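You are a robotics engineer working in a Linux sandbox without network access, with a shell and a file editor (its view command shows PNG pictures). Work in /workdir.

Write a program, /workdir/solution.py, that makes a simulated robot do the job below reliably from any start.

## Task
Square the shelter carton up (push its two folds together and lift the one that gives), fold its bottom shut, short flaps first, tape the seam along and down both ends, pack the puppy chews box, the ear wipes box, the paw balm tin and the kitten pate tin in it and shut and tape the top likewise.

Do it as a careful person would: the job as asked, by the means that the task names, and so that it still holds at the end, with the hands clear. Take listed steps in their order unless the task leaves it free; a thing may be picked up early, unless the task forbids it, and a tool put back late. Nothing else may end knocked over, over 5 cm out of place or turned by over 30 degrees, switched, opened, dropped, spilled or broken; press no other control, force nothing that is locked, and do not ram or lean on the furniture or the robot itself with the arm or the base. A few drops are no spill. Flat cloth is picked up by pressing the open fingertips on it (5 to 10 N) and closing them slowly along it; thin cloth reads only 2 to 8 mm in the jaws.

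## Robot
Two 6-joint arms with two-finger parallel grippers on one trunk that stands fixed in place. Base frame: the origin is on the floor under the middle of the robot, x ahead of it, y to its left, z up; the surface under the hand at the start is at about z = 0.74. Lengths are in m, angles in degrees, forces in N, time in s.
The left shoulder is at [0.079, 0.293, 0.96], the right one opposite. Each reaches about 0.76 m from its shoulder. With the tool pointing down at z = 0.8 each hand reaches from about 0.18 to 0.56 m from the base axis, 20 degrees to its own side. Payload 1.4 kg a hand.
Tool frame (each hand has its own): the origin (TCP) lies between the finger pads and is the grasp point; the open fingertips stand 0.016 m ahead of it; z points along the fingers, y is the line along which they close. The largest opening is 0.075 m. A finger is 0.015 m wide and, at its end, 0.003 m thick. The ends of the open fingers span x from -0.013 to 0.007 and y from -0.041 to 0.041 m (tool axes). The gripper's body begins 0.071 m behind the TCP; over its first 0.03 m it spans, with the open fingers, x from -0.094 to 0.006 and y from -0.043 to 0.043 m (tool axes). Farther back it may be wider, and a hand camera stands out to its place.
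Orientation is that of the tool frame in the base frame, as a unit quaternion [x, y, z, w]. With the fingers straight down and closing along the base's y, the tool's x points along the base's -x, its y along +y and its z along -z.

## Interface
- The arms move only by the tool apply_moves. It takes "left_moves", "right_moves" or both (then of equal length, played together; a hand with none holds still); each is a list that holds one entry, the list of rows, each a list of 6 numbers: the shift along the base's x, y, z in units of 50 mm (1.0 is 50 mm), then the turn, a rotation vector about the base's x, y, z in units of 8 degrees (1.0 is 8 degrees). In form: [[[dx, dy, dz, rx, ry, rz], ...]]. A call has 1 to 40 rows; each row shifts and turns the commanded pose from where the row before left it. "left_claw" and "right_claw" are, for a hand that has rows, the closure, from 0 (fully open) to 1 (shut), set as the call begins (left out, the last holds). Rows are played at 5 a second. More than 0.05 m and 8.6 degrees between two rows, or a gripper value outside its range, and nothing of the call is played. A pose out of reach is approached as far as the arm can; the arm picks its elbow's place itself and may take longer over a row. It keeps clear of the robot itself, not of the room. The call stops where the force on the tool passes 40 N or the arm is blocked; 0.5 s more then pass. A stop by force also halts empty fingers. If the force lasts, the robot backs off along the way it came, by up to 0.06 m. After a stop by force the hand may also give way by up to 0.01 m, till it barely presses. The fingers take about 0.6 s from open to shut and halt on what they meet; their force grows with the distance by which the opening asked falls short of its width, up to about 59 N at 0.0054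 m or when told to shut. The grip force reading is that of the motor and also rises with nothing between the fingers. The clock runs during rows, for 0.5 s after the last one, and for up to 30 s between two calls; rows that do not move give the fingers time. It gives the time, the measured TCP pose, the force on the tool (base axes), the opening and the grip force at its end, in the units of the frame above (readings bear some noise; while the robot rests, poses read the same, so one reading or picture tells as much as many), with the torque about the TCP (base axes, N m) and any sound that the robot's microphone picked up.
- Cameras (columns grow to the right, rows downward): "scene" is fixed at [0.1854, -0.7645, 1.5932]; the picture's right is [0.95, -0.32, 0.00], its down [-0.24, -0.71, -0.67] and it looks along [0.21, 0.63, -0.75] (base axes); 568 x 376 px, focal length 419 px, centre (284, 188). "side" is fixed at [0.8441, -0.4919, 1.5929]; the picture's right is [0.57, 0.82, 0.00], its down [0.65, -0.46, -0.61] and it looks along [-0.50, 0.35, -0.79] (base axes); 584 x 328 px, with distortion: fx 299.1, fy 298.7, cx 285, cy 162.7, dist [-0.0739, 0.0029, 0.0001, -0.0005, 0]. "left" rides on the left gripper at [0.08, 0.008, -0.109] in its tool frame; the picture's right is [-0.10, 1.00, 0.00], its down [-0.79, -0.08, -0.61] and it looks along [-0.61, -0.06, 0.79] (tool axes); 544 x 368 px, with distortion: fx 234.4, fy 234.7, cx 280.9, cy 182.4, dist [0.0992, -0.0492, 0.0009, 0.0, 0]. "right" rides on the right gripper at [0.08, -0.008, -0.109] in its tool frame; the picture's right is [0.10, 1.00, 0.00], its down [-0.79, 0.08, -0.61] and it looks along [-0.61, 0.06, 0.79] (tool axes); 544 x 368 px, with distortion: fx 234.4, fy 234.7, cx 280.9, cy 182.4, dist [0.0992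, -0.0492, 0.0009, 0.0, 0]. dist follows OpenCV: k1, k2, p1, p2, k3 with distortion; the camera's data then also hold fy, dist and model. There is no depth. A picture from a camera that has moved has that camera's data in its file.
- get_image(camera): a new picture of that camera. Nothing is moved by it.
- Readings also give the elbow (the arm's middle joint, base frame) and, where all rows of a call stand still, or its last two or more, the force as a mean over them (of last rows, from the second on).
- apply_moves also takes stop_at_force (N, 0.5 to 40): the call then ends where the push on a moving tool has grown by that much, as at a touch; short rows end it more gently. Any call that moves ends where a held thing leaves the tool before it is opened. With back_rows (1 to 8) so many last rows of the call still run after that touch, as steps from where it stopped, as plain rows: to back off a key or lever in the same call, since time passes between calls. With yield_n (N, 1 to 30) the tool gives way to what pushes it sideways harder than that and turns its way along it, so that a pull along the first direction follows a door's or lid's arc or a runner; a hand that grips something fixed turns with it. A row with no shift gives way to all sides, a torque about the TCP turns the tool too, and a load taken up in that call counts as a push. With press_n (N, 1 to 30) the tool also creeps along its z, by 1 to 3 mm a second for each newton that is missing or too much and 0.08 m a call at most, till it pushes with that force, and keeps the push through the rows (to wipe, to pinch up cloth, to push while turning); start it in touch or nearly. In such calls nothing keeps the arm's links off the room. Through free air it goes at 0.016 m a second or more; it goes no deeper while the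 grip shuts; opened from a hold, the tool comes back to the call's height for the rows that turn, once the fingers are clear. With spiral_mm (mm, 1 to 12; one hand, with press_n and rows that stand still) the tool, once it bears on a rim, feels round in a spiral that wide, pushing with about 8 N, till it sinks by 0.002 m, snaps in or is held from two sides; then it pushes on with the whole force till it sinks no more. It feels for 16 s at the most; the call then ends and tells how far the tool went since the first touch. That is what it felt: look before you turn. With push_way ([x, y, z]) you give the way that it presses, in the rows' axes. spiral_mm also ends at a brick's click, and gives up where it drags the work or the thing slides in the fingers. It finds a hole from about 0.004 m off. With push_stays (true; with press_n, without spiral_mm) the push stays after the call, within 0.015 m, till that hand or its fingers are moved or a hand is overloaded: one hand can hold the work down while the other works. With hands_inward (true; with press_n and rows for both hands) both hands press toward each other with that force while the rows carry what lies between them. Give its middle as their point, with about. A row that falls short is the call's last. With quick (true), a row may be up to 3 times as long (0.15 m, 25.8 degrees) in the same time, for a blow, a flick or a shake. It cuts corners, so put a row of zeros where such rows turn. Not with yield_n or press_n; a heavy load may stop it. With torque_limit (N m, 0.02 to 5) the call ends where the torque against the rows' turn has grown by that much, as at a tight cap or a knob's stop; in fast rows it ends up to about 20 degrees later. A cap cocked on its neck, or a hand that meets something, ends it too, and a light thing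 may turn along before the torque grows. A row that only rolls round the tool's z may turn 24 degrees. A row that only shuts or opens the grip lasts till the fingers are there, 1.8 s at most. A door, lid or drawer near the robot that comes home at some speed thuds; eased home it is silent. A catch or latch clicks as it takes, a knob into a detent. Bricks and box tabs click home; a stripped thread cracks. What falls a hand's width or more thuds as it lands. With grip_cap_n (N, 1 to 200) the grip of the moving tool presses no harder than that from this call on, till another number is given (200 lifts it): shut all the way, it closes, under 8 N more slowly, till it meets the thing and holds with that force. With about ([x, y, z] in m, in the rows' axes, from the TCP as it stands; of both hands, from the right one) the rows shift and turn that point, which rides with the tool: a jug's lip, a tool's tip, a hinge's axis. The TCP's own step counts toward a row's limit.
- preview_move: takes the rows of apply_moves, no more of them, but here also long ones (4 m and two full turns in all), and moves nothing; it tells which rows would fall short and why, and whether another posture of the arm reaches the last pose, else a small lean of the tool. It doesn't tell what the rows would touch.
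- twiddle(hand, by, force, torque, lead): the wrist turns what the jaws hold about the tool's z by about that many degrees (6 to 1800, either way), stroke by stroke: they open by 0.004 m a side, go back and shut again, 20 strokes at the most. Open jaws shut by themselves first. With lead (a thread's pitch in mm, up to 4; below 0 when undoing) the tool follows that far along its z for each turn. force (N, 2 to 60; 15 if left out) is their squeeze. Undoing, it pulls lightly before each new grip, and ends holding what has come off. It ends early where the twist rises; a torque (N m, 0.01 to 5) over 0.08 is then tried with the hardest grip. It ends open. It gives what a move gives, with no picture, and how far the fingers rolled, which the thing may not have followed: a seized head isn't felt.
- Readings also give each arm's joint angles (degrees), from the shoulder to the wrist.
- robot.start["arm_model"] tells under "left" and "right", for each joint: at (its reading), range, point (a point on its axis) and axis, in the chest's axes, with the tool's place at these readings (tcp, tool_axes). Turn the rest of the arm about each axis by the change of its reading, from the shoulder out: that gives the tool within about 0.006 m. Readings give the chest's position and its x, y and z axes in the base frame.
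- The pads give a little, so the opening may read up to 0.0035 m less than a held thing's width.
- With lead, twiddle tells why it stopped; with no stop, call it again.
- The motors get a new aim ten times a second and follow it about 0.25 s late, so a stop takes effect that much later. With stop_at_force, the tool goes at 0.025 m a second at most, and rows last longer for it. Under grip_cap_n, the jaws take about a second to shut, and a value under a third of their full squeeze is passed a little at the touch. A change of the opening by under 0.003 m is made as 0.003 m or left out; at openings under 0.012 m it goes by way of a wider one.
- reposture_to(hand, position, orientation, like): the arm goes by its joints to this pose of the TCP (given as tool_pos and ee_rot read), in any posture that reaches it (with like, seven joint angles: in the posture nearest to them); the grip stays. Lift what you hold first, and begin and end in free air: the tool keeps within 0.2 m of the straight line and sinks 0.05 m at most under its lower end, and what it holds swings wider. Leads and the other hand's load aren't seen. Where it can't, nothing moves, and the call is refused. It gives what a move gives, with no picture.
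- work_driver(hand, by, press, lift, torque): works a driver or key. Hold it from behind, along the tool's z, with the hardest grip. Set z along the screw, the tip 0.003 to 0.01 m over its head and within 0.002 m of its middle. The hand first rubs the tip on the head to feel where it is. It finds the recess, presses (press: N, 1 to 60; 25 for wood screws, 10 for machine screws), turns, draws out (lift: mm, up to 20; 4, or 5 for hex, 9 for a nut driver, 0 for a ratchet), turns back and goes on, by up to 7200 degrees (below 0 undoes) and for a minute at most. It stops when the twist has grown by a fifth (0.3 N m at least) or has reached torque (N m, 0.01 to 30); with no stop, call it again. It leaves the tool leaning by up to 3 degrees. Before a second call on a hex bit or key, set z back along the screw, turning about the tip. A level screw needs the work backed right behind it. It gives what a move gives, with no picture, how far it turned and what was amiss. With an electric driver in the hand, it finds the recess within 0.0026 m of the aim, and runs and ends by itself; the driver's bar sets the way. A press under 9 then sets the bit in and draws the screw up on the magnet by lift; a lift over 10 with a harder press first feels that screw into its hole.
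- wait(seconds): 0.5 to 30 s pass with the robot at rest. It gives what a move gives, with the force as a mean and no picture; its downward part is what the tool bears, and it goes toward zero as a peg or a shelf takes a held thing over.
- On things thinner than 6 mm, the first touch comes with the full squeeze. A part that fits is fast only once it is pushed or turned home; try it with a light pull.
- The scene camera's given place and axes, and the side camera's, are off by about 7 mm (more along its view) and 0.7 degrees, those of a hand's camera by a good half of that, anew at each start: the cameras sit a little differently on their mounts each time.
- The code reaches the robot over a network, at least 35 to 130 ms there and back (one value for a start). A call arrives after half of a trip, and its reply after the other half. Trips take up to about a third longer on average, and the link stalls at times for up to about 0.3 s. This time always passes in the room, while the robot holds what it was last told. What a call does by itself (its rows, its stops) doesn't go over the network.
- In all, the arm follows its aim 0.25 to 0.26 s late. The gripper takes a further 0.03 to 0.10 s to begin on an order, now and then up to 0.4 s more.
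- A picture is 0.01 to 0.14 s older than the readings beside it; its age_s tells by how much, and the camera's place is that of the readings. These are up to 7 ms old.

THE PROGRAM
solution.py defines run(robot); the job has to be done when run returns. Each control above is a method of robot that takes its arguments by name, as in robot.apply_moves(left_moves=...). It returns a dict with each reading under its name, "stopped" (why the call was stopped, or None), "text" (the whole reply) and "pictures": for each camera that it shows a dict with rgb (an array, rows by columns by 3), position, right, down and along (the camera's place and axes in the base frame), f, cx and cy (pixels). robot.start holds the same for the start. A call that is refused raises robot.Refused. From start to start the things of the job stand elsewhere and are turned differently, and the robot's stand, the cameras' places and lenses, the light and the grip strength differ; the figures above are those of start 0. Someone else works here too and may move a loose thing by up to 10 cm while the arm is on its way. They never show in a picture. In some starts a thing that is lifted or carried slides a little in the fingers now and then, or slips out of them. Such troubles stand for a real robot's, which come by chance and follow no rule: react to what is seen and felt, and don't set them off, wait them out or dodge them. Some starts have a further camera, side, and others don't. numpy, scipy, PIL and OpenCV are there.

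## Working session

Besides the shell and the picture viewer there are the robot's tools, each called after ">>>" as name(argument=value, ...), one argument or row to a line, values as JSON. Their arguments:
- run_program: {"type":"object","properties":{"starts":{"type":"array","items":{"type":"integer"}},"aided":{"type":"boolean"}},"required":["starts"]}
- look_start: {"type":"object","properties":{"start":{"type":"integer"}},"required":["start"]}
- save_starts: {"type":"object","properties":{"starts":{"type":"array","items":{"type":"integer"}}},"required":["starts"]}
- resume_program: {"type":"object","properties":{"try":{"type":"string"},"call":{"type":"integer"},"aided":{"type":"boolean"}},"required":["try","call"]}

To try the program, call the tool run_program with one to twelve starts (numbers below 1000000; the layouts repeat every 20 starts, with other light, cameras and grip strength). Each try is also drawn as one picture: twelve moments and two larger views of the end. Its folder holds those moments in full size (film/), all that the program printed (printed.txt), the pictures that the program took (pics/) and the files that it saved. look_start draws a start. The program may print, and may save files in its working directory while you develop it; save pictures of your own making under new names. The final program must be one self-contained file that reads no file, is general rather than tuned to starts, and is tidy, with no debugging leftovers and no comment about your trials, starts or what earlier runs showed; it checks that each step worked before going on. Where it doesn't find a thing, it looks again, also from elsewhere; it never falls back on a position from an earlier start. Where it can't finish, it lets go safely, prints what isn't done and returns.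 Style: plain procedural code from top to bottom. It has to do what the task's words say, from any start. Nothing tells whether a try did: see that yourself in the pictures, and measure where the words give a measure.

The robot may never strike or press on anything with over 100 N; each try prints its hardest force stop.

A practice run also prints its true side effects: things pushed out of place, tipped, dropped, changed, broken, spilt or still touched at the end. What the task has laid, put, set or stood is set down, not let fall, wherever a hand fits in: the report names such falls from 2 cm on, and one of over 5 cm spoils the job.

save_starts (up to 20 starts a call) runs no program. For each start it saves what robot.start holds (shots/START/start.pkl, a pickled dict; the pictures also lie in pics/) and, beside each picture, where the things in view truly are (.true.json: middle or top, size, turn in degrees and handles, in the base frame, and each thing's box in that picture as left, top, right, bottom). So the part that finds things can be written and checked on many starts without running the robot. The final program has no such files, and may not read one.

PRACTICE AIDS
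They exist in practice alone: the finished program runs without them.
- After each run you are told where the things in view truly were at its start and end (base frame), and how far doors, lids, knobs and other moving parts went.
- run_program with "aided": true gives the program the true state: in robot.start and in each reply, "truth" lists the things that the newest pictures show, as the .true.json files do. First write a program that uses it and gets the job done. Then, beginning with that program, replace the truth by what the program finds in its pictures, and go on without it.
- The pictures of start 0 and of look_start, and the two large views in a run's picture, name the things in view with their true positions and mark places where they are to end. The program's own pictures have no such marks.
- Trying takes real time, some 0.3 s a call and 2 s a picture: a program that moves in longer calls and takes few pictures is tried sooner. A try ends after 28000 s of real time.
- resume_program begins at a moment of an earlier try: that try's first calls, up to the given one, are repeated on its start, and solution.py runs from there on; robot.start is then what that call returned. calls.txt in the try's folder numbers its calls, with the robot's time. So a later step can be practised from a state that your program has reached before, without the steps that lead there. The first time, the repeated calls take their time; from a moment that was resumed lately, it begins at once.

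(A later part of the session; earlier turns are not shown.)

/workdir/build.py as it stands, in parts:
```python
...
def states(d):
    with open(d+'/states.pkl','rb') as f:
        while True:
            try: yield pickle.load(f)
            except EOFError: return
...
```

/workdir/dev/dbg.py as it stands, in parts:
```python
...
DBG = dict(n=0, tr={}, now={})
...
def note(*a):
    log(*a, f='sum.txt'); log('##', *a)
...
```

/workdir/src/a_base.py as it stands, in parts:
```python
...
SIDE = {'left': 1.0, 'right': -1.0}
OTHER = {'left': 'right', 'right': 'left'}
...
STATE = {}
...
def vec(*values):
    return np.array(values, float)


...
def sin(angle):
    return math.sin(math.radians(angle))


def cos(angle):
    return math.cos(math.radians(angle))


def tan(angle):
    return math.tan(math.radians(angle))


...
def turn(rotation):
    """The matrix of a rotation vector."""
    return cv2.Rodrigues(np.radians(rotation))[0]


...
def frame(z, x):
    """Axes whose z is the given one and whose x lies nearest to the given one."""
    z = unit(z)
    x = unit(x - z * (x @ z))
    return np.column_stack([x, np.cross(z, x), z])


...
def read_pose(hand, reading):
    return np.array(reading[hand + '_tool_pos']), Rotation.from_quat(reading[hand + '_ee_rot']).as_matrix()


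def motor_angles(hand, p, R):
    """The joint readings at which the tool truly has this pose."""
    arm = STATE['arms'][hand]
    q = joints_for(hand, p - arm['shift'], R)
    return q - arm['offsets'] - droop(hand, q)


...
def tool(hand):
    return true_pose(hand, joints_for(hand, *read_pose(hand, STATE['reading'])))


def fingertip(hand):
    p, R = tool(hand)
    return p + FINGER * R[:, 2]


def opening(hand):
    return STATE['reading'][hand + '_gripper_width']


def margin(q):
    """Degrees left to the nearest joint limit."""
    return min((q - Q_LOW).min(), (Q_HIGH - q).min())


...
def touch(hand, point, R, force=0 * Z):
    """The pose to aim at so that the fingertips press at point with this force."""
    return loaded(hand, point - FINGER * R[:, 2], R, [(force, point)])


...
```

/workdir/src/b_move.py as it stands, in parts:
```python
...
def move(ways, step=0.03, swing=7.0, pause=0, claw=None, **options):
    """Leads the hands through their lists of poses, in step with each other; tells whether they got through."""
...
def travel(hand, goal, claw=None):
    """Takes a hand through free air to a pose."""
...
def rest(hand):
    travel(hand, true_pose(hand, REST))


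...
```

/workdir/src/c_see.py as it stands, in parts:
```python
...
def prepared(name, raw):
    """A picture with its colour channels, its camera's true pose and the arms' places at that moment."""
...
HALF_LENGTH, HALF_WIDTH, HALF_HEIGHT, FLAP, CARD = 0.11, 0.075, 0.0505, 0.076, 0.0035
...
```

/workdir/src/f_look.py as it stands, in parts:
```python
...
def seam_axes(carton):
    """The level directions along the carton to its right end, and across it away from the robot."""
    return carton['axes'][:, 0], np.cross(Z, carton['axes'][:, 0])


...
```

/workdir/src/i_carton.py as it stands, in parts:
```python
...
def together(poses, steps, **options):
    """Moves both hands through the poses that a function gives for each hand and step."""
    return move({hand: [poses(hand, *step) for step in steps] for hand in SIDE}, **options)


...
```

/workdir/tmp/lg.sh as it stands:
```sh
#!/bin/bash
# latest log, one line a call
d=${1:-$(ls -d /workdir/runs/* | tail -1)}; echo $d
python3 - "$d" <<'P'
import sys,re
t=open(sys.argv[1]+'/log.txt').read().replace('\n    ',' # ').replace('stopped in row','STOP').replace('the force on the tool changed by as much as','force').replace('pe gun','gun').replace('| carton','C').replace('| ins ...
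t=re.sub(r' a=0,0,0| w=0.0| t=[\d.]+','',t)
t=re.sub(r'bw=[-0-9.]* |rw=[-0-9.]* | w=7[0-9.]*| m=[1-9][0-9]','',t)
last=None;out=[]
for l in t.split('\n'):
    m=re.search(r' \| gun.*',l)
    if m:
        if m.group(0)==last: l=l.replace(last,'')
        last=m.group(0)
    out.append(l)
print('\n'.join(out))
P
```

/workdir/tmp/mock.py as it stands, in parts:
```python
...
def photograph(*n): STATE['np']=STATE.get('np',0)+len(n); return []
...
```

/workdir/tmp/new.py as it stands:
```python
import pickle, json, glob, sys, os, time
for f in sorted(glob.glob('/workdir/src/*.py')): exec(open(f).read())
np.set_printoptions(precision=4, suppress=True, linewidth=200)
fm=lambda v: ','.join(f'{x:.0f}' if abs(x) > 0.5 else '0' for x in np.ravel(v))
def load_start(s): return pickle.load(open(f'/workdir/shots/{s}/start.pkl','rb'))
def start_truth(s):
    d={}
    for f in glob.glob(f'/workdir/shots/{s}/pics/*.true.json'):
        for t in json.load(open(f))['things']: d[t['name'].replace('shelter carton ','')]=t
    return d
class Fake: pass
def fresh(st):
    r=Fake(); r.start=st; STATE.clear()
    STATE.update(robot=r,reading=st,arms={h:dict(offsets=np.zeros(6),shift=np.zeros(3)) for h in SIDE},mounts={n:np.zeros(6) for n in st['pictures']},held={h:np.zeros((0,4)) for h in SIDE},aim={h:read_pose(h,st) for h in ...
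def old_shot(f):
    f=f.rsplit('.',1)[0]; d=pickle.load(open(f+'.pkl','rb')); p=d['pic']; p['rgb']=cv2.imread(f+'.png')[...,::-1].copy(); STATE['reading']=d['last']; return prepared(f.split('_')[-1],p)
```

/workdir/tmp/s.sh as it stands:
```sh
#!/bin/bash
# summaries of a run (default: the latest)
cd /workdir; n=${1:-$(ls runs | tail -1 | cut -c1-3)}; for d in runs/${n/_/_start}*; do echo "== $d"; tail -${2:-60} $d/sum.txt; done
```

```bash
cd /workdir && cat dev/st.py; tmp/lg.sh runs/038_start13 | tail -32 | cut -c1-230; ls runs/051_start13/film runs/051_start3/film; grep -v travel runs/051_start3/log.txt | sed -n '/^## 5/,$p'
```

```text
def stand_up():
    c, Rb = S['box']; u = unit(Rb[:, 0] * [1, 1, 0]); v = np.cross(Z, u); c = V(c[0], c[1], 0.8185)
    at = lambda a, up=0.022: V(c[0], c[1], 0.74 + 0.1265 * sind(a) + 0.0785 * cosd(a) + up) + (V(0.37, -0.145, 0) - c * [1, 1, 0]) * a / 90
    psi = {'left': (115, 1.0), 'right': (108, 0.76)}
    def pad(h, point, a, beta=38):
        p0, k = psi[h]; p, R = pad_tool(h, point, u, p0 + k * a, beta)
        return p, R @ rz(-SIDE[h] * (1 - k) * (a - 45) / sind(beta))
    def hands(c, a, gap, f=0):
        up = cosd(a) * Z + sind(a) * v
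        return {h: loaded(h, *pad(h, c - SIDE[h] * (u * (0.1135 + gap) + 0.003 * up), a), f * SIDE[h] * u + (0.5 * Z if f else 0)) for h in SIDE}
    go = lambda way, **kw: move(**{h: [hands(*w)[h] for w in way] for h in SIDE}, **kw)
    a = hands(c + 0.04 * Z, 0, 0.03)
    move(**{h: via_joints(h, *a[h]) for h in SIDE}, lc=1, rc=1, tag='pre')
    go([(c, 0, 0.015)], tag='beside')
    go([(c, 0, 0), (c, 0, 0, 7)], step=0.006, tag='clamp')
    go([(c + 0.015 * Z, 0, 0, 7)] + [(at(a), a, 0, 7) for a in (10, 20, 30, 45, 60, 70, 80, 90)], step=0.015, turn=5, tag='turn')
    go([(at(90, 0.003), 90, 0, 7)], step=0.005, tag='down')
    go([(at(90, 0.003), 90, 0), (at(90, 0.003), 90, 0.03)], step=0.008, tag='open')
    shot('scene')


def standing():
    c, Rb = S['box']; u = unit(Rb[:, 0] * [1, 1, 0])
    return V(c[0], c[1], 0.74), u, np.cross(Z, u)


def flap_point(hinge, n, a, r, off=0.006):
    return hinge + r * (cosd(a) * Z + sind(a) * n) + off * (sind(a) * Z - cosd(a) * n)


def short_flaps(top, amax=138):
    c, u, v = standing(); th = S['th']; m = sind(th) * u - cosd(th) * v
    def at(h, a, r=0.05, off=0.006, tau=35):
        n = m * SIDE[h]; R = frame(-Z * cosd(tau) + n * sind(tau) + v * (0.2 if h == 'left' else 0.1), -n)
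        return tip(flap_point(c - SIDE[h] * 0.11 * u + (top - 0.003) * Z, n, a, r, off), R)
    move(**{h: via_joints(h, *at(h, 0, 0.05, 0.04)) for h in SIDE}, lc=1, rc=1, tag='pre')
    for seq in ((0, 15, 30, 45), (60, 75, 90), (105, 120), (amax,)):
        move(**{h: [at(h, a) for a in seq] for h in SIDE}, step=0.008, tag=f'short {seq[-1]}')
    shot('scene')
    move(**{h: [at(h, a) for a in (120, 100, 80, 60)] + [at(h, 20, 0.1)] for h in SIDE}, step=0.015, tag='back')
    shot('scene', 'left')
runs/038_start13
[2] pre  | l 389,-25,861 e=0,1,0 F=1,0,-1 | r 407,-336,866 e=-1,0,1 F=0,0,0 #  th=80.3 C 411,-180,817 y-86 p-0 r-0
[3] beside  | l 391,-40,822 e=1,1,2 F=0,0,2 | r 406,-322,826 e=-2,-1,0 F=-1,0,1 #  th=80.3 C 411,-180,817 y-86 p-0 r-0
[4] clamp  | l 390,-59,825 e=4,14,-12 a=4,1,3 F=0,6,-1 | r 404,-304,827 e=8,-13,-1 a=-3,-1,-3 F=1,-6,-1 #  th=86.4 C 411,-178,818 y-87 p-0 r-0
[5] turn  | l 366,-22,903 e=-2,8,-5 a=3,0,0 F=-2,5,-2 | r 379,-268,904 e=2,-11,-7 a=-4,-2,1 F=2,-5,0 #  th=83.3 C 363,-146,886 y-85 p-89 r1
[6] down  | l 364,-22,885 e=-3,8,-4 a=3,0,0 F=0,4,0 | r 379,-268,886 e=2,-11,-7 a=-4,-2,1 F=1,-5,0 #  th=83.2 C 363,-146,868 y-85 p-90 r1
[7] open  | l 362,10,882 e=0,-1,1 F=2,0,0 | r 381,-301,883 e=-1,-1,1 F=-2,1,1 #  th=83.1 C 363,-146,866 y-85 p-90 r-0
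[9] pre  | l 350,13,978 e=-1,1,1 F=2,-1,-1 | r 369,-306,977 e=0,-1,0 F=0,0,0 #  th=83.1 C 363,-146,866 y-85 p-90 r0
[10] short 45  | l 348,-57,968 e=-1,2,2 F=-2,2,3 | r 375,-237,967 e=4,-4,1 a=-1,-1,0 F=1,-3,2 # bb=-2 fb=-3 lb=6 rb=4 th=39.8 C 370,-151,866 y-48 p-90 r-0
[11] short 90  | l 348,-78,935 e=0,0,2 F=0,2,2 | r 374,-218,934 e=2,-3,1 a=0,-1,0 F=-1,-2,3 # fb=-2 lb=3 rb=2 th=17.5 C 346,-150,866 y-35 p-90 r0
[12] short 120  | l 351,-81,916 e=3,-8,9 a=-2,-1,0 F=0,2,6 | r 377,-215,912 e=5,4,5 a=1,-2,0 F=0,-2,6 # bt=-2 ft=-2 th=13.1 C 344,-152,866 y-25 p-90 r0
[13] short 138  | l 352,-76,904 e=3,-11,10 a=-3,-1,0 F=1,2,6 | r 378,-222,900 e=6,5,6 a=2,-2,-1 F=1,-1,7 # bt=-2 th=12.5 C 343,-154,866 y-24 p-90 r0
[15] back  | l 349,-56,1023 e=0,0,0 F=1,-1,0 | r 369,-237,1022 e=-2,-1,-1 a=-1,0,-1 F=-1,0,0 #  th=49.1 C 354,-190,866 y-28 p-90 r0

runs/051_start13/film:
00_0s.png
01_23s.png
02_41s.png
03_61s.png
04_68s.png
05_97s.png
06_109s.png
07_122s.png
08_139s.png
09_158s.png
10_182s.png
11_188s.png

runs/051_start3/film:
00_0s.png
01_21s.png
02_39s.png
03_57s.png
04_79s.png
05_96s.png
06_104s.png
07_123s.png
08_143s.png
09_175s.png
10_192s.png
11_218s.png
## 5 stand the carton bottom up @76 t142
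79 carry |l 409,-75,813 F-1,1,2 |r 393,-331,820 F-1,0,0
80 carry |l 409,-90,816 F0,7,0 |r 393,-318,821 F0,-5,-1 | C 402,-197,818 y-4 p-0 r0 s79 b0,0,0,0 t0,0,0,0
81 carry |l 426,-67,897 F-3,1,1 |r 393,-278,895 F-2,0,0 | C 471,-177,871 y24 p-144 r0 s68 b0,0,0,0 t0,2,0,0
82 carry |l 424,-67,881 F0,2,0 |r 392,-273,886 F-2,0,3 | C 472,-183,854 y19 p-153 r-0 s63 b0,0,0,0 t2,6,0,0
83 carry |l 432,-32,868 F1,0,0 |r 388,-306,874 F-1,1,1 | C 467,-190,853 y21 p-153 r0 s61 b0,0,1,0 t2,5,0,0
##    93 look 0.42 err 7,-31,11 y0 s41 f1,0,-2,0 TRUE C 436,-145,807 y12 p-180 r-0 s58 b0,0,1,0 t2,1,0,0
96 carry |l 417,-51,816 F0,2,1 |r 470,-301,818 F1,-2,0 | C 437,-165,813 y13 p180 r-0 s67 b0,1,1,0 t2,1,0,0
97 carry |l 419,-64,818 F-2,6,0 |r 467,-287,820 F0,-7,2 | C 439,-172,816 y12 p-180 r-0 s74 b0,1,1,0 t2,1,0,0
98 carry |l 405,-65,897 F-2,1,0 |r 417,-271,901 F-2,0,1 | C 429,-181,815 y18 p-180 r-0 s73 b0,1,1,0 t2,1,0,0
99 carry |l 404,-66,884 F0,0,1 |r 416,-271,884 F0,-1,0 | C 426,-172,811 y18 p-180 r-0 s65 b0,1,1,0 t2,1,0,0
100 carry |l 401,-31,870 F2,0,0 |r 420,-310,869 F-1,0,0 | C 421,-162,804 y17 p180 r-0 s53 b0,1,1,0 t2,1,0,0
##    105 look 0.87 err 2,-5,0 y-0 s74 f1,0,-1,0 TRUE C 421,-162,804 y17 p180 r-0 s53 b0,1,1,0 t2,1,0,0
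## FAIL @105 Failed('no posture to carry the carton') carry:1350<tip_over:1374
```

```bash
cd /workdir && grep -h "def pad_tool" -A8 dev/*.py | head -12; cat >> tmp/new.py <<'EOF'
def rundir(r): return sorted(glob.glob('/workdir/runs/'+(r.replace('_','_start') if '_' in r else r+'_*')))[0]
def stream(f):
    with open(f,'rb') as o:
        while True:
            try: yield pickle.load(o)
            except EOFError: return
def trace(r): return {e['n']:e for e in stream(rundir(r)+'/trace.pkl')}
def at_call(r,n):
    st=[e for e in stream(rundir(r)+'/states.pkl') if e[0]<=n][-1][2]; tr=trace(r); STATE.clear(); STATE.update(st,reading=tr[max(k for k in tr if k<=n)]['r'])
def shot(r,n):
    f=glob.glob(f'{rundir(r)}/s{n:03d}_*.pkl')[0]; d=pickle.load(open(f,'rb')); STATE.clear(); STATE.update(d['state'],reading=d['reading'])
    p=prepared(d['pic']['name'],dict(d['pic'],rgb=cv2.imread(f[:-3]+'png')[...,::-1].copy())); p['tr']=d['tr']; p['true']=d['carton']; return p
EOF
cat > tmp/t.py <<'EOF'
exec(open('/workdir/tmp/new.py').read())
for r,n in (('051_13',81),('051_3',80),('051_3',97)):
    at_call(r,n); u,v=seam_axes(STATE['carton'])
    for h in SIDE: print(r,h,'wall normal in tool',(tool(h)[1].T@(u*SIDE[h])).round(2))
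for r,n in (('038',4),('038',5),('037',4)):
    STATE['reading']=trace(r)[n]['r']; u=vec(sin(4),-cos(4),0)
    for h in SIDE: print(r,trace(r)[n]['tag'],h,(read_pose(h,STATE['reading'])[1].T@(u*SIDE[h])).round(2),opening(h),STATE['reading'][h+'_grip_force'])
print([ (n,e['r']['left_grip_force'],e['r']['right_grip_force'],e['r']['left_gripper_width']) for n,e in trace('051_13').items() if n in (81,82)])
print(trace('051_13')[82]['k']['left_moves'][0][:4])
EOF
python3 tmp/t.py
```

```text
def pad_tool(h, point, u, psi, beta=35):
    """shut hand whose fingertip's long edge lies on a short wall at point"""
    n = u * SIDE[h]; v = np.cross(Z, u); r = sind(psi) * v + cosd(psi) * Z
    return tip(point - n * 0.003 * cosd(beta), frame(r * cosd(beta) + n * sind(beta), cosd(psi) * v - sind(psi) * Z))
051_13 left wall normal in tool [-0.22 -0.75  0.62]
051_13 right wall normal in tool [-0.2   0.53  0.82]
051_3 left wall normal in tool [-0.38 -0.69  0.62]
051_3 right wall normal in tool [-0.12  0.56  0.82]
051_3 left wall normal in tool [ 0.01 -0.7   0.72]
051_3 right wall normal in tool [-0.28  0.62  0.73]
038 clamp left [ 0.01 -0.78  0.63] 0.0 39.3
038 clamp right [-0.23  0.75  0.62] 0.0 44.5
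038 turn left [-0.01 -0.78  0.63] 0.0 39.2
038 turn right [0.24 0.74 0.63] 0.0 44.5
037 clamp left [ 0.01 -0.8   0.59] 0.0 39.3
037 clamp right [0.01 0.81 0.58] 0.0 44.5
[(81, 44.7, 45.0, 0.0), (82, 44.2, 44.1, 0.0)]
[[-0.002850873171299506, 0.003336691732354208, 0.22018115209814448, 0.0012367612296981842, 0.0010566149754212932, 7.424034771178892e-07], [-0.002850873171299506, 0.003336691732354208, 0.22018115209814448, 0.0012367612296981842, 0.0010566149754212932, 7.424034771178892e-07], [0.01887137367901433, 0.0003823132058737114, 0.16418363314761356, -0.12804432771325272, 0.41373522446760064, 0.012330344565664036], [0.01887137367901433, 0.0003823132058737114, 0.16418363314761356, -0.12804432771325272, 0.41373522446760064, 0.012330344565664036]]
```

```bash
cd /workdir && cat > dev/x1.py <<'EOF'
def EXTRA():
    off = vec(-.001, -.003, 0)
    def poses(hand, lift, gap, force=0):
        along, across = seam_axes(c); inward = SIDE[hand] * along; pitch = 150
        R = frame((sin(pitch) * across + cos(pitch) * Z) * cos(slant) + inward * sin(slant), cos(pitch) * across - sin(pitch) * Z) @ turn(SIDE[hand] * spin * Z)
        point = c['middle'] + (lift - 0.003 * SIDE[hand]) * Z - inward * (HALF_LENGTH + CARD + gap + 0.003 * cos(slant))
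        return touch(hand, point, R, force * (inward + 0.07 * Z))
    first = True
    for slant, spin, F, claw in [(38,0,7,1),(38,0,11,1),(38,0,4,1),(28,0,7,1),(28,0,11,1),(46,0,7,1),(55,0,7,1),(55,0,4,1),(38,15,7,1),(38,-15,7,1),(38,30,7,1),(38,-30,7,1),(65,0,7,1),(55,0,7,.85),(55,0,11,.85),(38,0,11,.85),(38,30,7,.85),(38,-30,7,.85),(38,0,7,1)]:
        photograph('scene')
        c = dict(DBG['carton']); c['middle'] = c['middle'] + off; STATE['carton'] = c
        if first:
            for h in SIDE: travel(h, poses(h, 0, .03), claw=1)
        first = False
        g = (1 - claw) * .0375 * cos(slant)
        together(poses, [(0, .025)], claw=claw, pause=2)
        together(poses, [(0, g), (0, g, F)], step=.006)
        a = DBG['carton']; t0 = {h: fingertip(h)[2] for h in SIDE}; n = {h: (tool(h)[1].T @ seam_axes(a)[0] * SIDE[h]).round(2) for h in SIDE}
        d = (fingertip('right') - fingertip('left')) @ seam_axes(a)[0]
        together(poses, [(.016, g, F)], step=.008, pause=5)
        b = DBG['carton']
        rise = {h: ((b['middle'] - a['middle'])[2] - SIDE[h] * .11 * (b['axes'][2, 0] - a['axes'][2, 0])) * 1000 for h in SIDE}
        note(f"{DBG['n']} sl{slant} sp{spin} F{F} c{claw} nl{n['left']} s{a['shear']:.1f} d{d*1000:.1f} " + ' '.join(f"{h[0]} {rise[h]:.0f}/{(fingertip(h)[2]-t0[h])*1000:.0f}" for h in SIDE))
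        together(poses, [(0, g, F), (0, g), (0, .025)], step=.008)
EOF
python3 build.py 4 dev/x1.py from=051_13 step=5
```

```text
resume 051_start13 call 77
```

>>> resume_program(
  try="051_start13",
  call=77,
  aided=true,
)

```text
start 13: the program ran to its end; ended at 271 s after 63 calls; force stops 0; side effects: none; picture: runs/052_start13/film.png
truly, at the start (base frame, m): shelter carton middle [0.405, -0.136, 0.742], turned -86.0 degrees; puppy chews box middle [0.353, 0.031, 0.757], turned -100.0 degrees; shelter carton inside top [0.361, -0.139, 0.818], turned -86.0 degrees; ear wipes box middle [0.434, 0.219, 0.753], turned -98.0 degrees; paw balm tin middle [0.369, 0.136, 0.755], turned 14.0 degrees; kitten pate tin middle [0.464, 0.13, 0.757], turned -68.0 degrees; shelter carton left bottom flap middle [0.318, -0.107, 0.748], turned to 0.0 degrees (shut 90.0, open 0.0); shelter carton front bottom flap middle [0.317, -0.142, 0.742], turned to 0.0 degrees (shut 90.0, open 0.0); shelter carton left wall middle [0.403, -0.101, 0.748], turned to 2.0 degrees (shut 90.0, open 0.0); keeper cap middle [0.291, 0.468, 0.749], turned -93.0 degrees; treat tube middle [0.278, 0.326, 0.781], turned -83.0 degrees; shelter carton back bottom flap middle [0.327, -0.292, 0.751], turned to 0.0 degrees (shut 90.0, open 0.0); shelter carton left top flap middle [0.487, -0.095, 0.748], turned to 0.0 degrees (shut 90.0, open 0.0); shelter carton front top flap middle [0.494, -0.13, 0.742], turned to 0.0 degrees (shut 90.0, open 0.0); treat tube middle [0.388, 0.329, 0.781], turned -80.0 degrees; shelter carton back wall middle [0.415, -0.286, 0.751], turned to 178.0 degrees (shut 90.0, open 0.0)
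truly, at the end (base frame, m): shelter carton middle [0.421, -0.17, 0.742], turned -87.0 degrees; puppy chews box middle [0.353, 0.031, 0.757], turned -100.0 degrees; shelter carton inside top [0.377, -0.173, 0.818], turned -87.0 degrees; ear wipes box middle [0.434, 0.219, 0.753], turned -98.0 degrees; paw balm tin middle [0.369, 0.136, 0.755], turned 14.0 degrees; kitten pate tin middle [0.464, 0.13, 0.757], turned -68.0 degrees; shelter carton left wall middle [0.417, -0.094, 0.811], turned to 61.7 degrees (shut 90.0, open 0.0); shelter carton right wall middle [0.429, -0.317, 0.809], turned to 61.7 degrees (shut 90.0, open 0.0); shelter carton left bottom flap middle [0.333, -0.099, 0.811], turned to 0.0 degrees (shut 90.0, open 0.0); shelter carton right bottom flap middle [0.344, -0.322, 0.809], turned to -0.0 degrees (shut 90.0, open 0.0); shelter carton right top flap middle [0.514, -0.313, 0.809], turned to -0.0 degrees (shut 90.0, open 0.0); shelter carton left top flap middle [0.502, -0.09, 0.811], turned to 0.0 degrees (shut 90.0, open 0.0); shelter carton back wall middle [0.425, -0.241, 0.878], turned to 118.3 degrees (shut 90.0, open 0.0); shelter carton back bottom flap middle [0.336, -0.246, 0.878], turned to 0.0 degrees (shut 90.0, open 0.0); shelter carton front bottom flap middle [0.333, -0.175, 0.742], turned to 0.2 degrees (shut 90.0, open 0.0); shelter carton back top flap middle [0.514, -0.237, 0.878], turned to 0.0 degrees (shut 90.0, open 0.0)
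truly, parts that move: shelter carton left bottom flap turns from 90 (shut) to 0 (open) degrees: 0 at the start, 0 to 0 on the way, 0 at the end; shelter carton front bottom flap turns from 90 (shut) to 0 (open) degrees: 0 at the start, 0 to 0.2 on the way, 0.2 at the end; shelter carton left wall turns from 90 (shut) to 0 (open) degrees: 2 at the start, 2 to 135 on the way, 61.7 at the end; shelter carton back bottom flap turns from 90 (shut) to 0 (open) degrees: 0 at the start, 0 to 0 on the way, 0 at the end; shelter carton left top flap turns from 90 (shut) to 0 (open) degrees: 0 at the start, 0 to 0 on the way, 0 at the end; shelter carton front top flap turns from 90 (shut) to 0 (open) degrees: 0 at the start, 0 to 0 on the way, 0 at the end; shelter carton back wall turns from 90 (shut) to 0 (open) degrees: 178 at the start, 45 to 178 on the way, 118.3 at the end; shelter carton right wall turns from 90 (shut) to 0 (open) degrees: 2 at the start, 2 to 135 on the way, 61.7 at the end
```

```bash
cd /workdir && tmp/s.sh
```

```text
== runs/052_start13
83 sl38 sp0 F7 c1 nl[-0.   -0.78  0.63] s81.4 d225.3 l 15/15 r 13/14
88 sl38 sp0 F11 c1 nl[ 0.01 -0.77  0.63] s88.5 d222.2 l 14/14 r 15/16
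93 sl38 sp0 F4 c1 nl[ 0.   -0.78  0.62] s81.5 d227.4 l 1/16 r 13/14
98 sl28 sp0 F7 c1 nl[ 0.01 -0.88  0.48] s88.2 d224.1 l 13/14 r 14/14
103 sl28 sp0 F11 c1 nl[ 0.01 -0.87  0.49] s90.1 d221.1 l 14/15 r 14/14
108 sl46 sp0 F7 c1 nl[-0.01 -0.68  0.74] s81.9 d224.9 l -0/18 r 15/15
113 sl55 sp0 F7 c1 nl[ 0.01 -0.55  0.83] s77.6 d225.3 l -0/19 r 16/16
118 sl55 sp0 F4 c1 nl[-0.01 -0.57  0.82] s60.4 d230.4 l 4/21 r 16/16
123 sl38 sp15 F7 c1 nl[-0.19 -0.76  0.62] s80.8 d226.6 l 12/13 r 14/15
128 sl38 sp-15 F7 c1 nl[ 0.21 -0.74  0.63] s80.5 d227.2 l -6/24 r 19/18
133 sl38 sp30 F7 c1 nl[-0.37 -0.69  0.62] s88.5 d228.4 l 13/14 r 13/14
138 sl38 sp-30 F7 c1 nl[ 0.39 -0.67  0.63] s81.0 d228.6 l -7/23 r 22/20
FAIL @140 Failed('the right hand cannot reach its next pose') move:269<together:1215<EXTRA:1747
```

```bash
cd /workdir && cat > dev/x2.py <<'EOF'
def EXTRA():
    c = STATE['carton']; along, across = seam_axes(c); top = vec(*c['middle'][:2], .7525)
    RL = frame(-Z + tan(35) * along, -along); pin = top - .15 * along - .004 * Z
    travel('left', touch('left', pin + .04 * Z, RL), claw=0)
    move({'left': [touch('left', pin, RL), touch('left', pin, RL, -22 * Z)]}, step=.01)
    at = top + .06 * along; first = True
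    for slant, spin, F, claw in [(38,0,0,1),(38,0,10,1),(38,0,5,1),(55,0,10,1),(38,25,10,1),(38,-25,10,1),(70,0,10,1),(90,0,10,1),(90,0,0,1),(90,0,10,.5),(60,90,10,1),(60,90,10,.5),(60,90,0,.5),(60,-60,10,1)]:
        R = frame(-Z * sin(slant) - along * cos(slant), -across) @ turn(spin * Z)
        P = lambda d, up=0, f=F: touch('right', at + d * across + (up + .002 + .01 * (F == 0)) * Z, R, -f * Z)
        if margin(motor_angles('right', *P(0))) < 6: note('skip', slant, spin); continue
        travel('right', P(-.02, .04, 0), claw=claw)
        move({'right': [P(-.02, 0, 0), P(-.02)]}, step=.01); o = ''
        for d in (.025, -.025):
            a = DBG['carton']['middle']
            move({'right': [P(d)]}, step=.005)
            Fr = np.array(STATE['reading']['right_contact_force']); l0 = (fingertip('right') - at) @ across - d
            move({'right': []}, pause=10)
            o += f" | lag {l0*1000:.1f}>{((fingertip('right') - at) @ across - d)*1000:.1f} F {Fr @ across:.1f}/{Fr[2]:.1f} box {(DBG['carton']['middle'] - a) @ across * 1000:.0f}"
        note(f"sl{slant} sp{spin} F{F} c{claw} n{(tool('right')[1].T @ -Z).round(2)}{o}")
        move({'right': [P(-.025, 0, 0), P(-.025, .04, 0)]}, step=.01)
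EOF
python3 build.py 3 dev/x2.py from=051_13 call=54
```

```text
resume 051_start13 call 54
```

>>> resume_program(
  try="051_start13",
  call=56,
  aided=true,
)

```text
start 13: the program ran to its end; ended at 346 s after 100 calls; force stops 0; side effects: shelter carton left is still touched; picture: runs/053_start13/film.png
truly, at the start (base frame, m): shelter carton middle [0.405, -0.136, 0.742], turned -86.0 degrees; puppy chews box middle [0.353, 0.031, 0.757], turned -100.0 degrees; shelter carton inside top [0.361, -0.139, 0.818], turned -86.0 degrees; ear wipes box middle [0.434, 0.219, 0.753], turned -98.0 degrees; paw balm tin middle [0.369, 0.136, 0.755], turned 14.0 degrees; kitten pate tin middle [0.464, 0.13, 0.757], turned -68.0 degrees; shelter carton left bottom flap middle [0.318, -0.107, 0.748], turned to 0.0 degrees (shut 90.0, open 0.0); shelter carton front bottom flap middle [0.317, -0.142, 0.742], turned to 0.0 degrees (shut 90.0, open 0.0); shelter carton left wall middle [0.403, -0.101, 0.748], turned to 2.0 degrees (shut 90.0, open 0.0); keeper cap middle [0.291, 0.468, 0.749], turned -93.0 degrees; treat tube middle [0.278, 0.326, 0.781], turned -83.0 degrees; shelter carton back bottom flap middle [0.327, -0.292, 0.751], turned to 0.0 degrees (shut 90.0, open 0.0); shelter carton left top flap middle [0.487, -0.095, 0.748], turned to 0.0 degrees (shut 90.0, open 0.0); shelter carton front top flap middle [0.494, -0.13, 0.742], turned to 0.0 degrees (shut 90.0, open 0.0); treat tube middle [0.388, 0.329, 0.781], turned -80.0 degrees; shelter carton back wall middle [0.415, -0.286, 0.751], turned to 178.0 degrees (shut 90.0, open 0.0)
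truly, at the end (base frame, m): shelter carton middle [0.416, -0.139, 0.742], turned -80.0 degrees; puppy chews box middle [0.353, 0.031, 0.757], turned -100.0 degrees; shelter carton inside top [0.372, -0.146, 0.818], turned -80.0 degrees; ear wipes box middle [0.434, 0.219, 0.753], turned -98.0 degrees; paw balm tin middle [0.369, 0.136, 0.755], turned 14.0 degrees; kitten pate tin middle [0.464, 0.13, 0.757], turned -68.0 degrees; shelter carton left wall middle [0.41, -0.104, 0.748], turned to 2.1 degrees (shut 90.0, open 0.0); shelter carton back bottom flap middle [0.354, -0.302, 0.751], turned to 0.5 degrees (shut 90.0, open 0.0); shelter carton back wall middle [0.441, -0.287, 0.751], turned to 178.0 degrees (shut 90.0, open 0.0); shelter carton right wall middle [0.447, -0.322, 0.744], turned to 2.0 degrees (shut 90.0, open 0.0); shelter carton left top flap middle [0.494, -0.09, 0.748], turned to 0.0 degrees (shut 90.0, open 0.0); shelter carton left bottom flap middle [0.326, -0.119, 0.748], turned to 0.0 degrees (shut 90.0, open 0.0); shelter carton front top flap middle [0.504, -0.124, 0.742], turned to 0.1 degrees (shut 90.0, open 0.0); shelter carton front bottom flap middle [0.328, -0.154, 0.742], turned to 0.0 degrees (shut 90.0, open 0.0); shelter carton back top flap middle [0.529, -0.272, 0.751], turned to 0.0 degrees (shut 90.0, open 0.0); wiring chart middle [0.692, -0.065, 0.873], turned 94.0 degrees
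truly, parts that move: shelter carton left bottom flap turns from 90 (shut) to 0 (open) degrees: 0 at the start, 0 to 0 on the way, 0 at the end; shelter carton front bottom flap turns from 90 (shut) to 0 (open) degrees: 0 at the start, 0 to 0 on the way, 0 at the end; shelter carton left wall turns from 90 (shut) to 0 (open) degrees: 2 at the start, 2 to 2.1 on the way, 2.1 at the end; shelter carton back bottom flap turns from 90 (shut) to 0 (open) degrees: 0 at the start, 0 to 0.5 on the way, 0.5 at the end; shelter carton left top flap turns from 90 (shut) to 0 (open) degrees: 0 at the start, 0 to 0 on the way, 0 at the end; shelter carton front top flap turns from 90 (shut) to 0 (open) degrees: 0 at the start, 0 to 0.1 on the way, 0.1 at the end; shelter carton back wall turns from 90 (shut) to 0 (open) degrees: 178 at the start, 178 to 178 on the way, 178 at the end; shelter carton right wall turns from 90 (shut) to 0 (open) degrees: 2 at the start, 2 to 2 on the way, 2 at the end
```

```bash
cd /workdir && tmp/s.sh
```

```text
== runs/053_start13
sl38 sp0 F0 c1 n[-0.   -0.79  0.61] | lag 1.0>1.0 F -1.3/-0.7 box 0 | lag 1.4>0.9 F 0.6/-0.2 box 0
sl38 sp0 F10 c1 n[ 0.06 -0.79  0.61] | lag -5.2>-5.0 F -3.8/9.4 box 0 | lag 16.7>16.5 F 3.9/8.8 box -0
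sl38 sp0 F5 c1 n[ 0.02 -0.79  0.61] | lag -1.6>-1.4 F -2.7/3.7 box 0 | lag 8.3>8.1 F 2.4/4.5 box -0
sl55 sp0 F10 c1 n[ 0.1  -0.56  0.82] | lag -19.9>-18.7 F -6.2/8.0 box 2 | lag 26.1>25.9 F 5.7/15.5 box -1
sl38 sp25 F10 c1 n[-0.25 -0.76  0.6 ] | lag -17.6>-16.9 F -12.9/21.8 box 13 | lag 19.9>19.6 F 5.8/13.9 box 0
sl38 sp-25 F10 c1 n[ 0.4  -0.69  0.6 ] | lag -10.8>-10.5 F -4.4/9.5 box 0 | lag 17.9>17.4 F 5.3/10.9 box -0
sl70 sp0 F10 c1 n[ 0.09 -0.33  0.94] | lag -19.9>-18.0 F -6.4/7.7 box 1 | lag 27.0>26.8 F 5.2/16.3 box -0
sl90 sp0 F10 c1 n[0.09 0.   1.  ] | lag -20.4>-19.7 F -4.2/5.5 box 1 | lag 25.4>25.2 F 3.3/12.9 box -0
sl90 sp0 F0 c1 n[-0.01 -0.    1.  ] | lag 2.1>2.3 F -1.7/-0.5 box -0 | lag 1.5>1.4 F 0.9/0.6 box 0
sl90 sp0 F10 c0.5 n[ 0.09 -0.    1.  ] | lag -20.2>-19.6 F -4.5/6.7 box 1 | lag 25.6>25.4 F 3.5/12.3 box 0
sl60 sp90 F10 c1 n[-0.5  -0.04  0.87] | lag -37.4>-36.8 F -8.4/13.2 box 1 | lag 9.4>9.4 F 1.8/10.8 box 0
sl60 sp90 F10 c0.5 n[-0.51 -0.04  0.86] | lag -34.4>-33.8 F -9.3/14.3 box 1 | lag 12.2>12.0 F 3.9/12.4 box 0
sl60 sp90 F0 c0.5 n[-0.51  0.    0.86] | lag 0.8>0.9 F -0.9/0.8 box 0 | lag 1.6>1.6 F 0.4/0.0 box 0
sl60 sp-60 F10 c1 n[ 0.45 -0.2   0.87] | lag -31.4>-30.6 F -5.5/6.8 box 1 | lag 15.1>14.9 F 2.7/17.1 box 0
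END @154 t346
```

```bash
cd /workdir && cat > dev/x1.py <<'EOF'
def EXTRA():
    off = vec(-.001, -.003, 0)
    def poses(hand, lift, fwd, gap, force=0):
        along, across = seam_axes(c); inward = SIDE[hand] * along; pitch = 150; slant = sl[hand == 'right']
        R = frame((sin(pitch) * across + cos(pitch) * Z) * cos(slant) + inward * sin(slant), cos(pitch) * across - sin(pitch) * Z)
        point = c['middle'] + (lift - 0.003 * SIDE[hand]) * Z + fwd * across - inward * (HALF_LENGTH + CARD + gap + 0.003 * cos(slant))
        return touch(hand, point, R, force * inward)
    def drag_top():
        photograph('scene'); c = dict(DBG['carton']); STATE['carton'] = c; along, across = seam_axes(c)
        at = c['middle'] + off + .078 * Z; R = frame(-Z + .5 * across, -across)
        travel('right', touch('right', at + .04 * Z, R), claw=1)
        move({'right': [touch('right', at, R), touch('right', at, R, -3 * Z)]}, step=.006); a = DBG['carton']; t = fingertip('right')
        move({'right': [touch('right', at - .02 * across, R, -3 * Z)]}, step=.006); b = DBG['carton']
        note(f"top drag {(b['middle'] - a['middle']) @ across * 1000:.0f}/{(fingertip('right') - t) @ across * 1000:.0f} s{a['shear']:.0f}>{b['shear']:.0f}")
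        move({'right': [touch('right', at - .02 * across + .05 * Z, R)]}, step=.01)
    drag_top()
    first = True
    for sl, F, lift, fwd in [((30,30),10,0,.02),((30,55),7,0,-.02),((30,55),7,0,.02),((55,30),7,0,-.02),((55,55),7,0,.02),((55,55),7,0,-.02),((30,30),10,0,.02),((55,30),7,.016,0),((30,30),10,0,0),((30,55),7,0,-.02),((55,30),7,0,.02),((30,30),10,0,0)]:
        photograph('scene')
        c = dict(DBG['carton']); c['middle'] = c['middle'] + off; STATE['carton'] = c
        if first:
            for h in SIDE: travel(h, poses(h, 0, 0, .03), claw=1)
        first = False
        together(poses, [(0, 0, .025)])
        together(poses, [(0, 0, 0), (0, 0, 0, F)], step=.006)
        a = DBG['carton']; t0 = {h: fingertip(h) for h in SIDE}; d = Z if lift else seam_axes(a)[1]
        together(poses, [(lift, fwd, 0, F)], step=.008, pause=2)
        b = DBG['carton']
        rise = {h: ((b['middle'] - a['middle']) - SIDE[h] * .11 * (b['axes'][:, 0] - a['axes'][:, 0])) @ d * 1000 for h in SIDE}
        note(f"{DBG['n']} sl{sl} F{F} lift{lift} s{c['shear']:.1f}>{a['shear']:.1f}>{b['shear']:.1f} " + ' '.join(f"{h[0]} {rise[h]:.0f}/{(fingertip(h)-t0[h]) @ d*1000:.0f}" for h in SIDE))
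        together(poses, [(0, fwd, 0, F), (0, fwd, 0), (0, fwd, .025)], step=.008)
    drag_top()
EOF
python3 build.py 4 dev/x1.py from=051_13 step=5
```

```text
resume 051_start13 call 77
```

>>> resume_program(
  try="051_start13",
  call=77,
  aided=true,
)

```text
start 13: the program ran to its end; ended at 277 s after 72 calls; force stops 0; side effects: none; picture: runs/054_start13/film.png
truly, at the start (base frame, m): shelter carton middle [0.405, -0.136, 0.742], turned -86.0 degrees; puppy chews box middle [0.353, 0.031, 0.757], turned -100.0 degrees; shelter carton inside top [0.361, -0.139, 0.818], turned -86.0 degrees; ear wipes box middle [0.434, 0.219, 0.753], turned -98.0 degrees; paw balm tin middle [0.369, 0.136, 0.755], turned 14.0 degrees; kitten pate tin middle [0.464, 0.13, 0.757], turned -68.0 degrees; shelter carton left bottom flap middle [0.318, -0.107, 0.748], turned to 0.0 degrees (shut 90.0, open 0.0); shelter carton front bottom flap middle [0.317, -0.142, 0.742], turned to 0.0 degrees (shut 90.0, open 0.0); shelter carton left wall middle [0.403, -0.101, 0.748], turned to 2.0 degrees (shut 90.0, open 0.0); keeper cap middle [0.291, 0.468, 0.749], turned -93.0 degrees; treat tube middle [0.278, 0.326, 0.781], turned -83.0 degrees; shelter carton back bottom flap middle [0.327, -0.292, 0.751], turned to 0.0 degrees (shut 90.0, open 0.0); shelter carton left top flap middle [0.487, -0.095, 0.748], turned to 0.0 degrees (shut 90.0, open 0.0); shelter carton front top flap middle [0.494, -0.13, 0.742], turned to 0.0 degrees (shut 90.0, open 0.0); treat tube middle [0.388, 0.329, 0.781], turned -80.0 degrees; shelter carton back wall middle [0.415, -0.286, 0.751], turned to 178.0 degrees (shut 90.0, open 0.0)
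truly, at the end (base frame, m): shelter carton middle [0.413, -0.217, 0.742], turned -80.0 degrees; puppy chews box middle [0.353, 0.031, 0.757], turned -100.0 degrees; ear wipes box middle [0.434, 0.219, 0.753], turned -98.0 degrees; paw balm tin middle [0.369, 0.136, 0.755], turned 14.0 degrees; kitten pate tin middle [0.464, 0.13, 0.757], turned -68.0 degrees; shelter carton left wall middle [0.396, -0.123, 0.817], turned to 77.4 degrees (shut 90.0, open 0.0); shelter carton back wall middle [0.419, -0.249, 0.892], turned to 102.6 degrees (shut 90.0, open 0.0); shelter carton left top flap middle [0.48, -0.108, 0.817], turned to 0.0 degrees (shut 90.0, open 0.0); shelter carton back bottom flap middle [0.331, -0.264, 0.892], turned to 0.0 degrees (shut 90.0, open 0.0); shelter carton left bottom flap middle [0.313, -0.138, 0.817], turned to 0.0 degrees (shut 90.0, open 0.0); shelter carton back top flap middle [0.506, -0.233, 0.892], turned to 0.0 degrees (shut 90.0, open 0.0); shelter carton right wall middle [0.436, -0.343, 0.817], turned to 77.4 degrees (shut 90.0, open 0.0); shelter carton front top flap middle [0.501, -0.201, 0.742], turned to 0.3 degrees (shut 90.0, open 0.0); shelter carton front bottom flap middle [0.326, -0.232, 0.743], turned to 1.2 degrees (shut 90.0, open 0.0); shelter carton right bottom flap middle [0.352, -0.358, 0.816], turned to -0.0 degrees (shut 90.0, open 0.0); shelter carton right top flap middle [0.519, -0.328, 0.816], turned to -0.0 degrees (shut 90.0, open 0.0)
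truly, parts that move: shelter carton left bottom flap turns from 90 (shut) to 0 (open) degrees: 0 at the start, 0 to 0 on the way, 0 at the end; shelter carton front bottom flap turns from 90 (shut) to 0 (open) degrees: 0 at the start, 0 to 2.1 on the way, 1.2 at the end; shelter carton left wall turns from 90 (shut) to 0 (open) degrees: 2 at the start, 2 to 90.1 on the way, 77.4 at the end; shelter carton back bottom flap turns from 90 (shut) to 0 (open) degrees: 0 at the start, 0 to 0 on the way, 0 at the end; shelter carton left top flap turns from 90 (shut) to 0 (open) degrees: 0 at the start, 0 to 0 on the way, 0 at the end; shelter carton front top flap turns from 90 (shut) to 0 (open) degrees: 0 at the start, 0 to 0.3 on the way, 0.3 at the end; shelter carton back wall turns from 90 (shut) to 0 (open) degrees: 178 at the start, 89.9 to 178 on the way, 102.6 at the end; shelter carton right bottom flap turns from 90 (shut) to 0 (open) degrees: -0 at the start, -0 to -0 on the way, -0 at the end
```

```bash
cd /workdir && tmp/s.sh
```

```text
== runs/054_start13
top drag -3/-7 s81>80
88 sl(30, 30) F10 lift0 s79.7>88.0>89.1 l 20/20 r 20/20
93 sl(30, 55) F7 lift0 s81.4>82.5>84.1 l -15/-15 r -18/-18
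98 sl(30, 55) F7 lift0 s81.4>83.5>84.9 l 19/19 r 20/20
103 sl(55, 30) F7 lift0 s81.4>81.8>83.5 l -13/-19 r -19/-19
108 sl(55, 55) F7 lift0 s81.4>81.5>81.4 l 3/20 r 20/20
113 sl(55, 55) F7 lift0 s81.4>81.5>83.7 l -12/-19 r -18/-18
118 sl(30, 30) F10 lift0 s81.4>88.6>88.9 l 20/21 r 20/21
123 sl(55, 30) F7 lift0.016 s81.4>81.3>77.2 l -0/17 r 15/15
128 sl(30, 30) F10 lift0 s78.6>88.5>88.5 l 0/0 r 0/-0
133 sl(30, 55) F7 lift0 s81.4>87.6>88.3 l -16/-17 r -16/-20
138 sl(55, 30) F7 lift0 s81.4>81.2>81.5 l 4/20 r 21/21
143 sl(30, 30) F10 lift0 s81.4>90.0>90.1 l 0/-0 r -0/-0
top drag -14/-14 s79>78
END @149 t277
```

```bash
cd /workdir && cat > dev/x2.py <<'EOF'
def EXTRA():
  c = STATE['carton']; along, across = seam_axes(c); top = vec(*c['middle'][:2], .7525)
  for h, pinat, spots in (('left', .15, (-.13, 0.0)), ('right', -.17, (-.06,))):
    o_ = OTHER[h]; s = SIDE[o_]
    RL = frame(-Z + s * tan(35) * along, -s * along); pin = top + pinat * along - .003 * Z
    rest(h); travel(o_, touch(o_, pin + .04 * Z, RL), claw=0)
    move({o_: [touch(o_, pin, RL), touch(o_, pin, RL, -22 * Z)]}, step=.01)
    for u in spots:
      at = top + u * along
      for slant, spin, F, claw in [(38,0,7,1),(55,0,7,1),(80,0,7,1)]:
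        R = frame(-Z * sin(slant) - s * along * cos(slant), -across) @ turn(spin * Z)
        P = lambda d, up=0, f=F: touch(h, at + d * across + (up + .01 * (F == 0)) * Z, R, -f * Z)
        travel(h, P(-.01, .04, 0), claw=claw)
        move({h: [P(-.01, 0, 0), P(-.01)]}, step=.01); o = ''
        for d in (.015, -.02):
            a = DBG['carton']['middle']
            move({h: [P(d)]}, step=.005)
            Fr = np.array(STATE['reading'][h + '_contact_force']); l0 = (fingertip(h) - at) @ across - d
            o += f" | lag {l0*1000:.1f} F {Fr @ across:.1f}/{Fr[2]:.1f} box {(DBG['carton']['middle'] - a) @ across * 1000:.0f}"
        note(f"{h} u{u} sl{slant}{o}")
        move({h: [P(-.02, 0, 0), P(-.02, .04, 0)]}, step=.01)
    move({o_: [touch(o_, pin, RL), touch(o_, pin + .05 * Z, RL)]}, step=.01); rest(h)
EOF
python3 build.py 3 dev/x2.py from=051_13 call=54
```

```text
resume 051_start13 call 54
```

>>> resume_program(
  try="051_start13",
  call=56,
  aided=true,
)

```text
start 13: the program ran to its end; ended at 165 s after 25 calls; force stops 0; side effects: shelter carton back is still touched; picture: runs/055_start13/film.png
truly, at the start (base frame, m): shelter carton middle [0.405, -0.136, 0.742], turned -86.0 degrees; puppy chews box middle [0.353, 0.031, 0.757], turned -100.0 degrees; shelter carton inside top [0.361, -0.139, 0.818], turned -86.0 degrees; ear wipes box middle [0.434, 0.219, 0.753], turned -98.0 degrees; paw balm tin middle [0.369, 0.136, 0.755], turned 14.0 degrees; kitten pate tin middle [0.464, 0.13, 0.757], turned -68.0 degrees; shelter carton left bottom flap middle [0.318, -0.107, 0.748], turned to 0.0 degrees (shut 90.0, open 0.0); shelter carton front bottom flap middle [0.317, -0.142, 0.742], turned to 0.0 degrees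 (shut 90.0, open 0.0); shelter carton left wall middle [0.403, -0.101, 0.748], turned to 2.0 degrees (shut 90.0, open 0.0); keeper cap middle [0.291, 0.468, 0.749], turned -93.0 degrees; treat tube middle [0.278, 0.326, 0.781], turned -83.0 degrees; shelter carton back bottom flap middle [0.327, -0.292, 0.751], turned to 0.0 degrees (shut 90.0, open 0.0); shelter carton left top flap middle [0.487, -0.095, 0.748], turned to 0.0 degrees (shut 90.0, open 0.0); shelter carton front top flap middle [0.494, -0.13, 0.742], turned to 0.0 degrees (shut 90.0, open 0.0); treat tube middle [0.388, 0.329, 0.781], turned -80.0 degrees; shelter carton back wall middle [0.415, -0.286, 0.751], turned to 178.0 degrees (shut 90.0, open 0.0)
truly, at the end (base frame, m): shelter carton middle [0.406, -0.136, 0.746], turned -86.0 degrees; puppy chews box middle [0.353, 0.031, 0.757], turned -100.0 degrees; shelter carton inside top [0.362, -0.142, 0.822], turned -86.0 degrees; ear wipes box middle [0.434, 0.219, 0.753], turned -98.0 degrees; paw balm tin middle [0.369, 0.136, 0.755], turned 14.0 degrees; kitten pate tin middle [0.464, 0.13, 0.757], turned -68.0 degrees; shelter carton right wall middle [0.418, -0.321, 0.742], turned to 2.0 degrees (shut 90.0, open 0.0); shelter carton back wall middle [0.416, -0.286, 0.749], turned to 178.0 degrees (shut 90.0, open 0.0); shelter carton left wall middle [0.404, -0.101, 0.753], turned to 2.0 degrees (shut 90.0, open 0.0); shelter carton right top flap middle [0.503, -0.315, 0.742], turned to 0.0 degrees (shut 90.0, open 0.0); shelter carton right bottom flap middle [0.333, -0.326, 0.742], turned to 0.0 degrees (shut 90.0, open 0.0); shelter carton front bottom flap middle [0.317, -0.142, 0.746], turned to -0.0 degrees (shut 90.0, open 0.0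); shelter carton front top flap middle [0.495, -0.13, 0.746], turned to -0.0 degrees (shut 90.0, open 0.0); shelter carton back bottom flap middle [0.327, -0.292, 0.749], turned to 0.0 degrees (shut 90.0, open 0.0); shelter carton back top flap middle [0.504, -0.28, 0.749], turned to 0.0 degrees (shut 90.0, open 0.0); shelter carton left bottom flap middle [0.319, -0.107, 0.753], turned to 0.0 degrees (shut 90.0, open 0.0)
truly, parts that move: shelter carton left bottom flap turns from 90 (shut) to 0 (open) degrees: 0 at the start, 0 to 0 on the way, 0 at the end; shelter carton front bottom flap turns from 90 (shut) to 0 (open) degrees: 0 at the start, 0 to 0 on the way, -0 at the end; shelter carton left wall turns from 90 (shut) to 0 (open) degrees: 2 at the start, 2 to 2 on the way, 2 at the end; shelter carton back bottom flap turns from 90 (shut) to 0 (open) degrees: 0 at the start, 0 to 0 on the way, 0 at the end; shelter carton left top flap turns from 90 (shut) to 0 (open) degrees: 0 at the start, 0 to 0 on the way, 0 at the end; shelter carton front top flap turns from 90 (shut) to 0 (open) degrees: 0 at the start, 0 to 0 on the way, -0 at the end; shelter carton back wall turns from 90 (shut) to 0 (open) degrees: 178 at the start, 178 to 178 on the way, 178 at the end; shelter carton right wall turns from 90 (shut) to 0 (open) degrees: 2 at the start, 2 to 2 on the way, 2 at the end
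```

```bash
cd /workdir && tmp/s.sh
```

```text
== runs/055_start13
left u-0.13 sl38 | lag -7.9 F -3.7/5.8 box 0 | lag 13.7 F 3.9/7.4 box 0
left u-0.13 sl55 | lag -18.8 F -5.6/7.5 box 0 | lag 10.4 F 3.2/10.1 box 0
left u-0.13 sl80 | lag -16.4 F -5.9/5.4 box 0 | lag 13.0 F 4.2/11.2 box 0
left u0.0 sl38 | lag -10.5 F -3.4/6.5 box 0 | lag 13.7 F 4.1/6.7 box 0
FAIL @79 Failed('the left hand cannot reach its next pose') move:269<EXTRA:1748
```

```bash
cd /workdir && python3 - <<'EOF'
s=open('dev/x1.py').read()
s=s.replace("def drag_top():","def drag_top(h):").replace("travel('right', touch('right', at + .04","rest(OTHER[h]); travel('right', touch('right', at + .04")
a=s.index("def drag_top"); b=s.index("    drag_top()\n    first")
s=s[:a]+s[a:b].replace("'right'","h").replace(".02 * across",".03 * across")+s[b:]
s=s.replace("    drag_top()\n    first","    drag_top('left')\n    first").replace("    drag_top()\n","    drag_top('left')\n")
a=s.index("[((30,30),10,0,.02)"); b=s.index("]:",a)
s=s[:a]+"[((30,30),10,0,.0),((55,30),7,0,.02),((30,30),10,0,0),((70,30),7,0,.02),((30,30),10,0,-.02),((55,30),3,0,.02),((30,30),10,0,-.02),((55,30),12,0,.02),((30,30),10,0,0)"+s[b:]
open('dev/x1.py','w').write(s)
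EOF
python3 build.py 4 dev/x1.py from=051_13 step=5
```

```text
resume 051_start13 call 77
```

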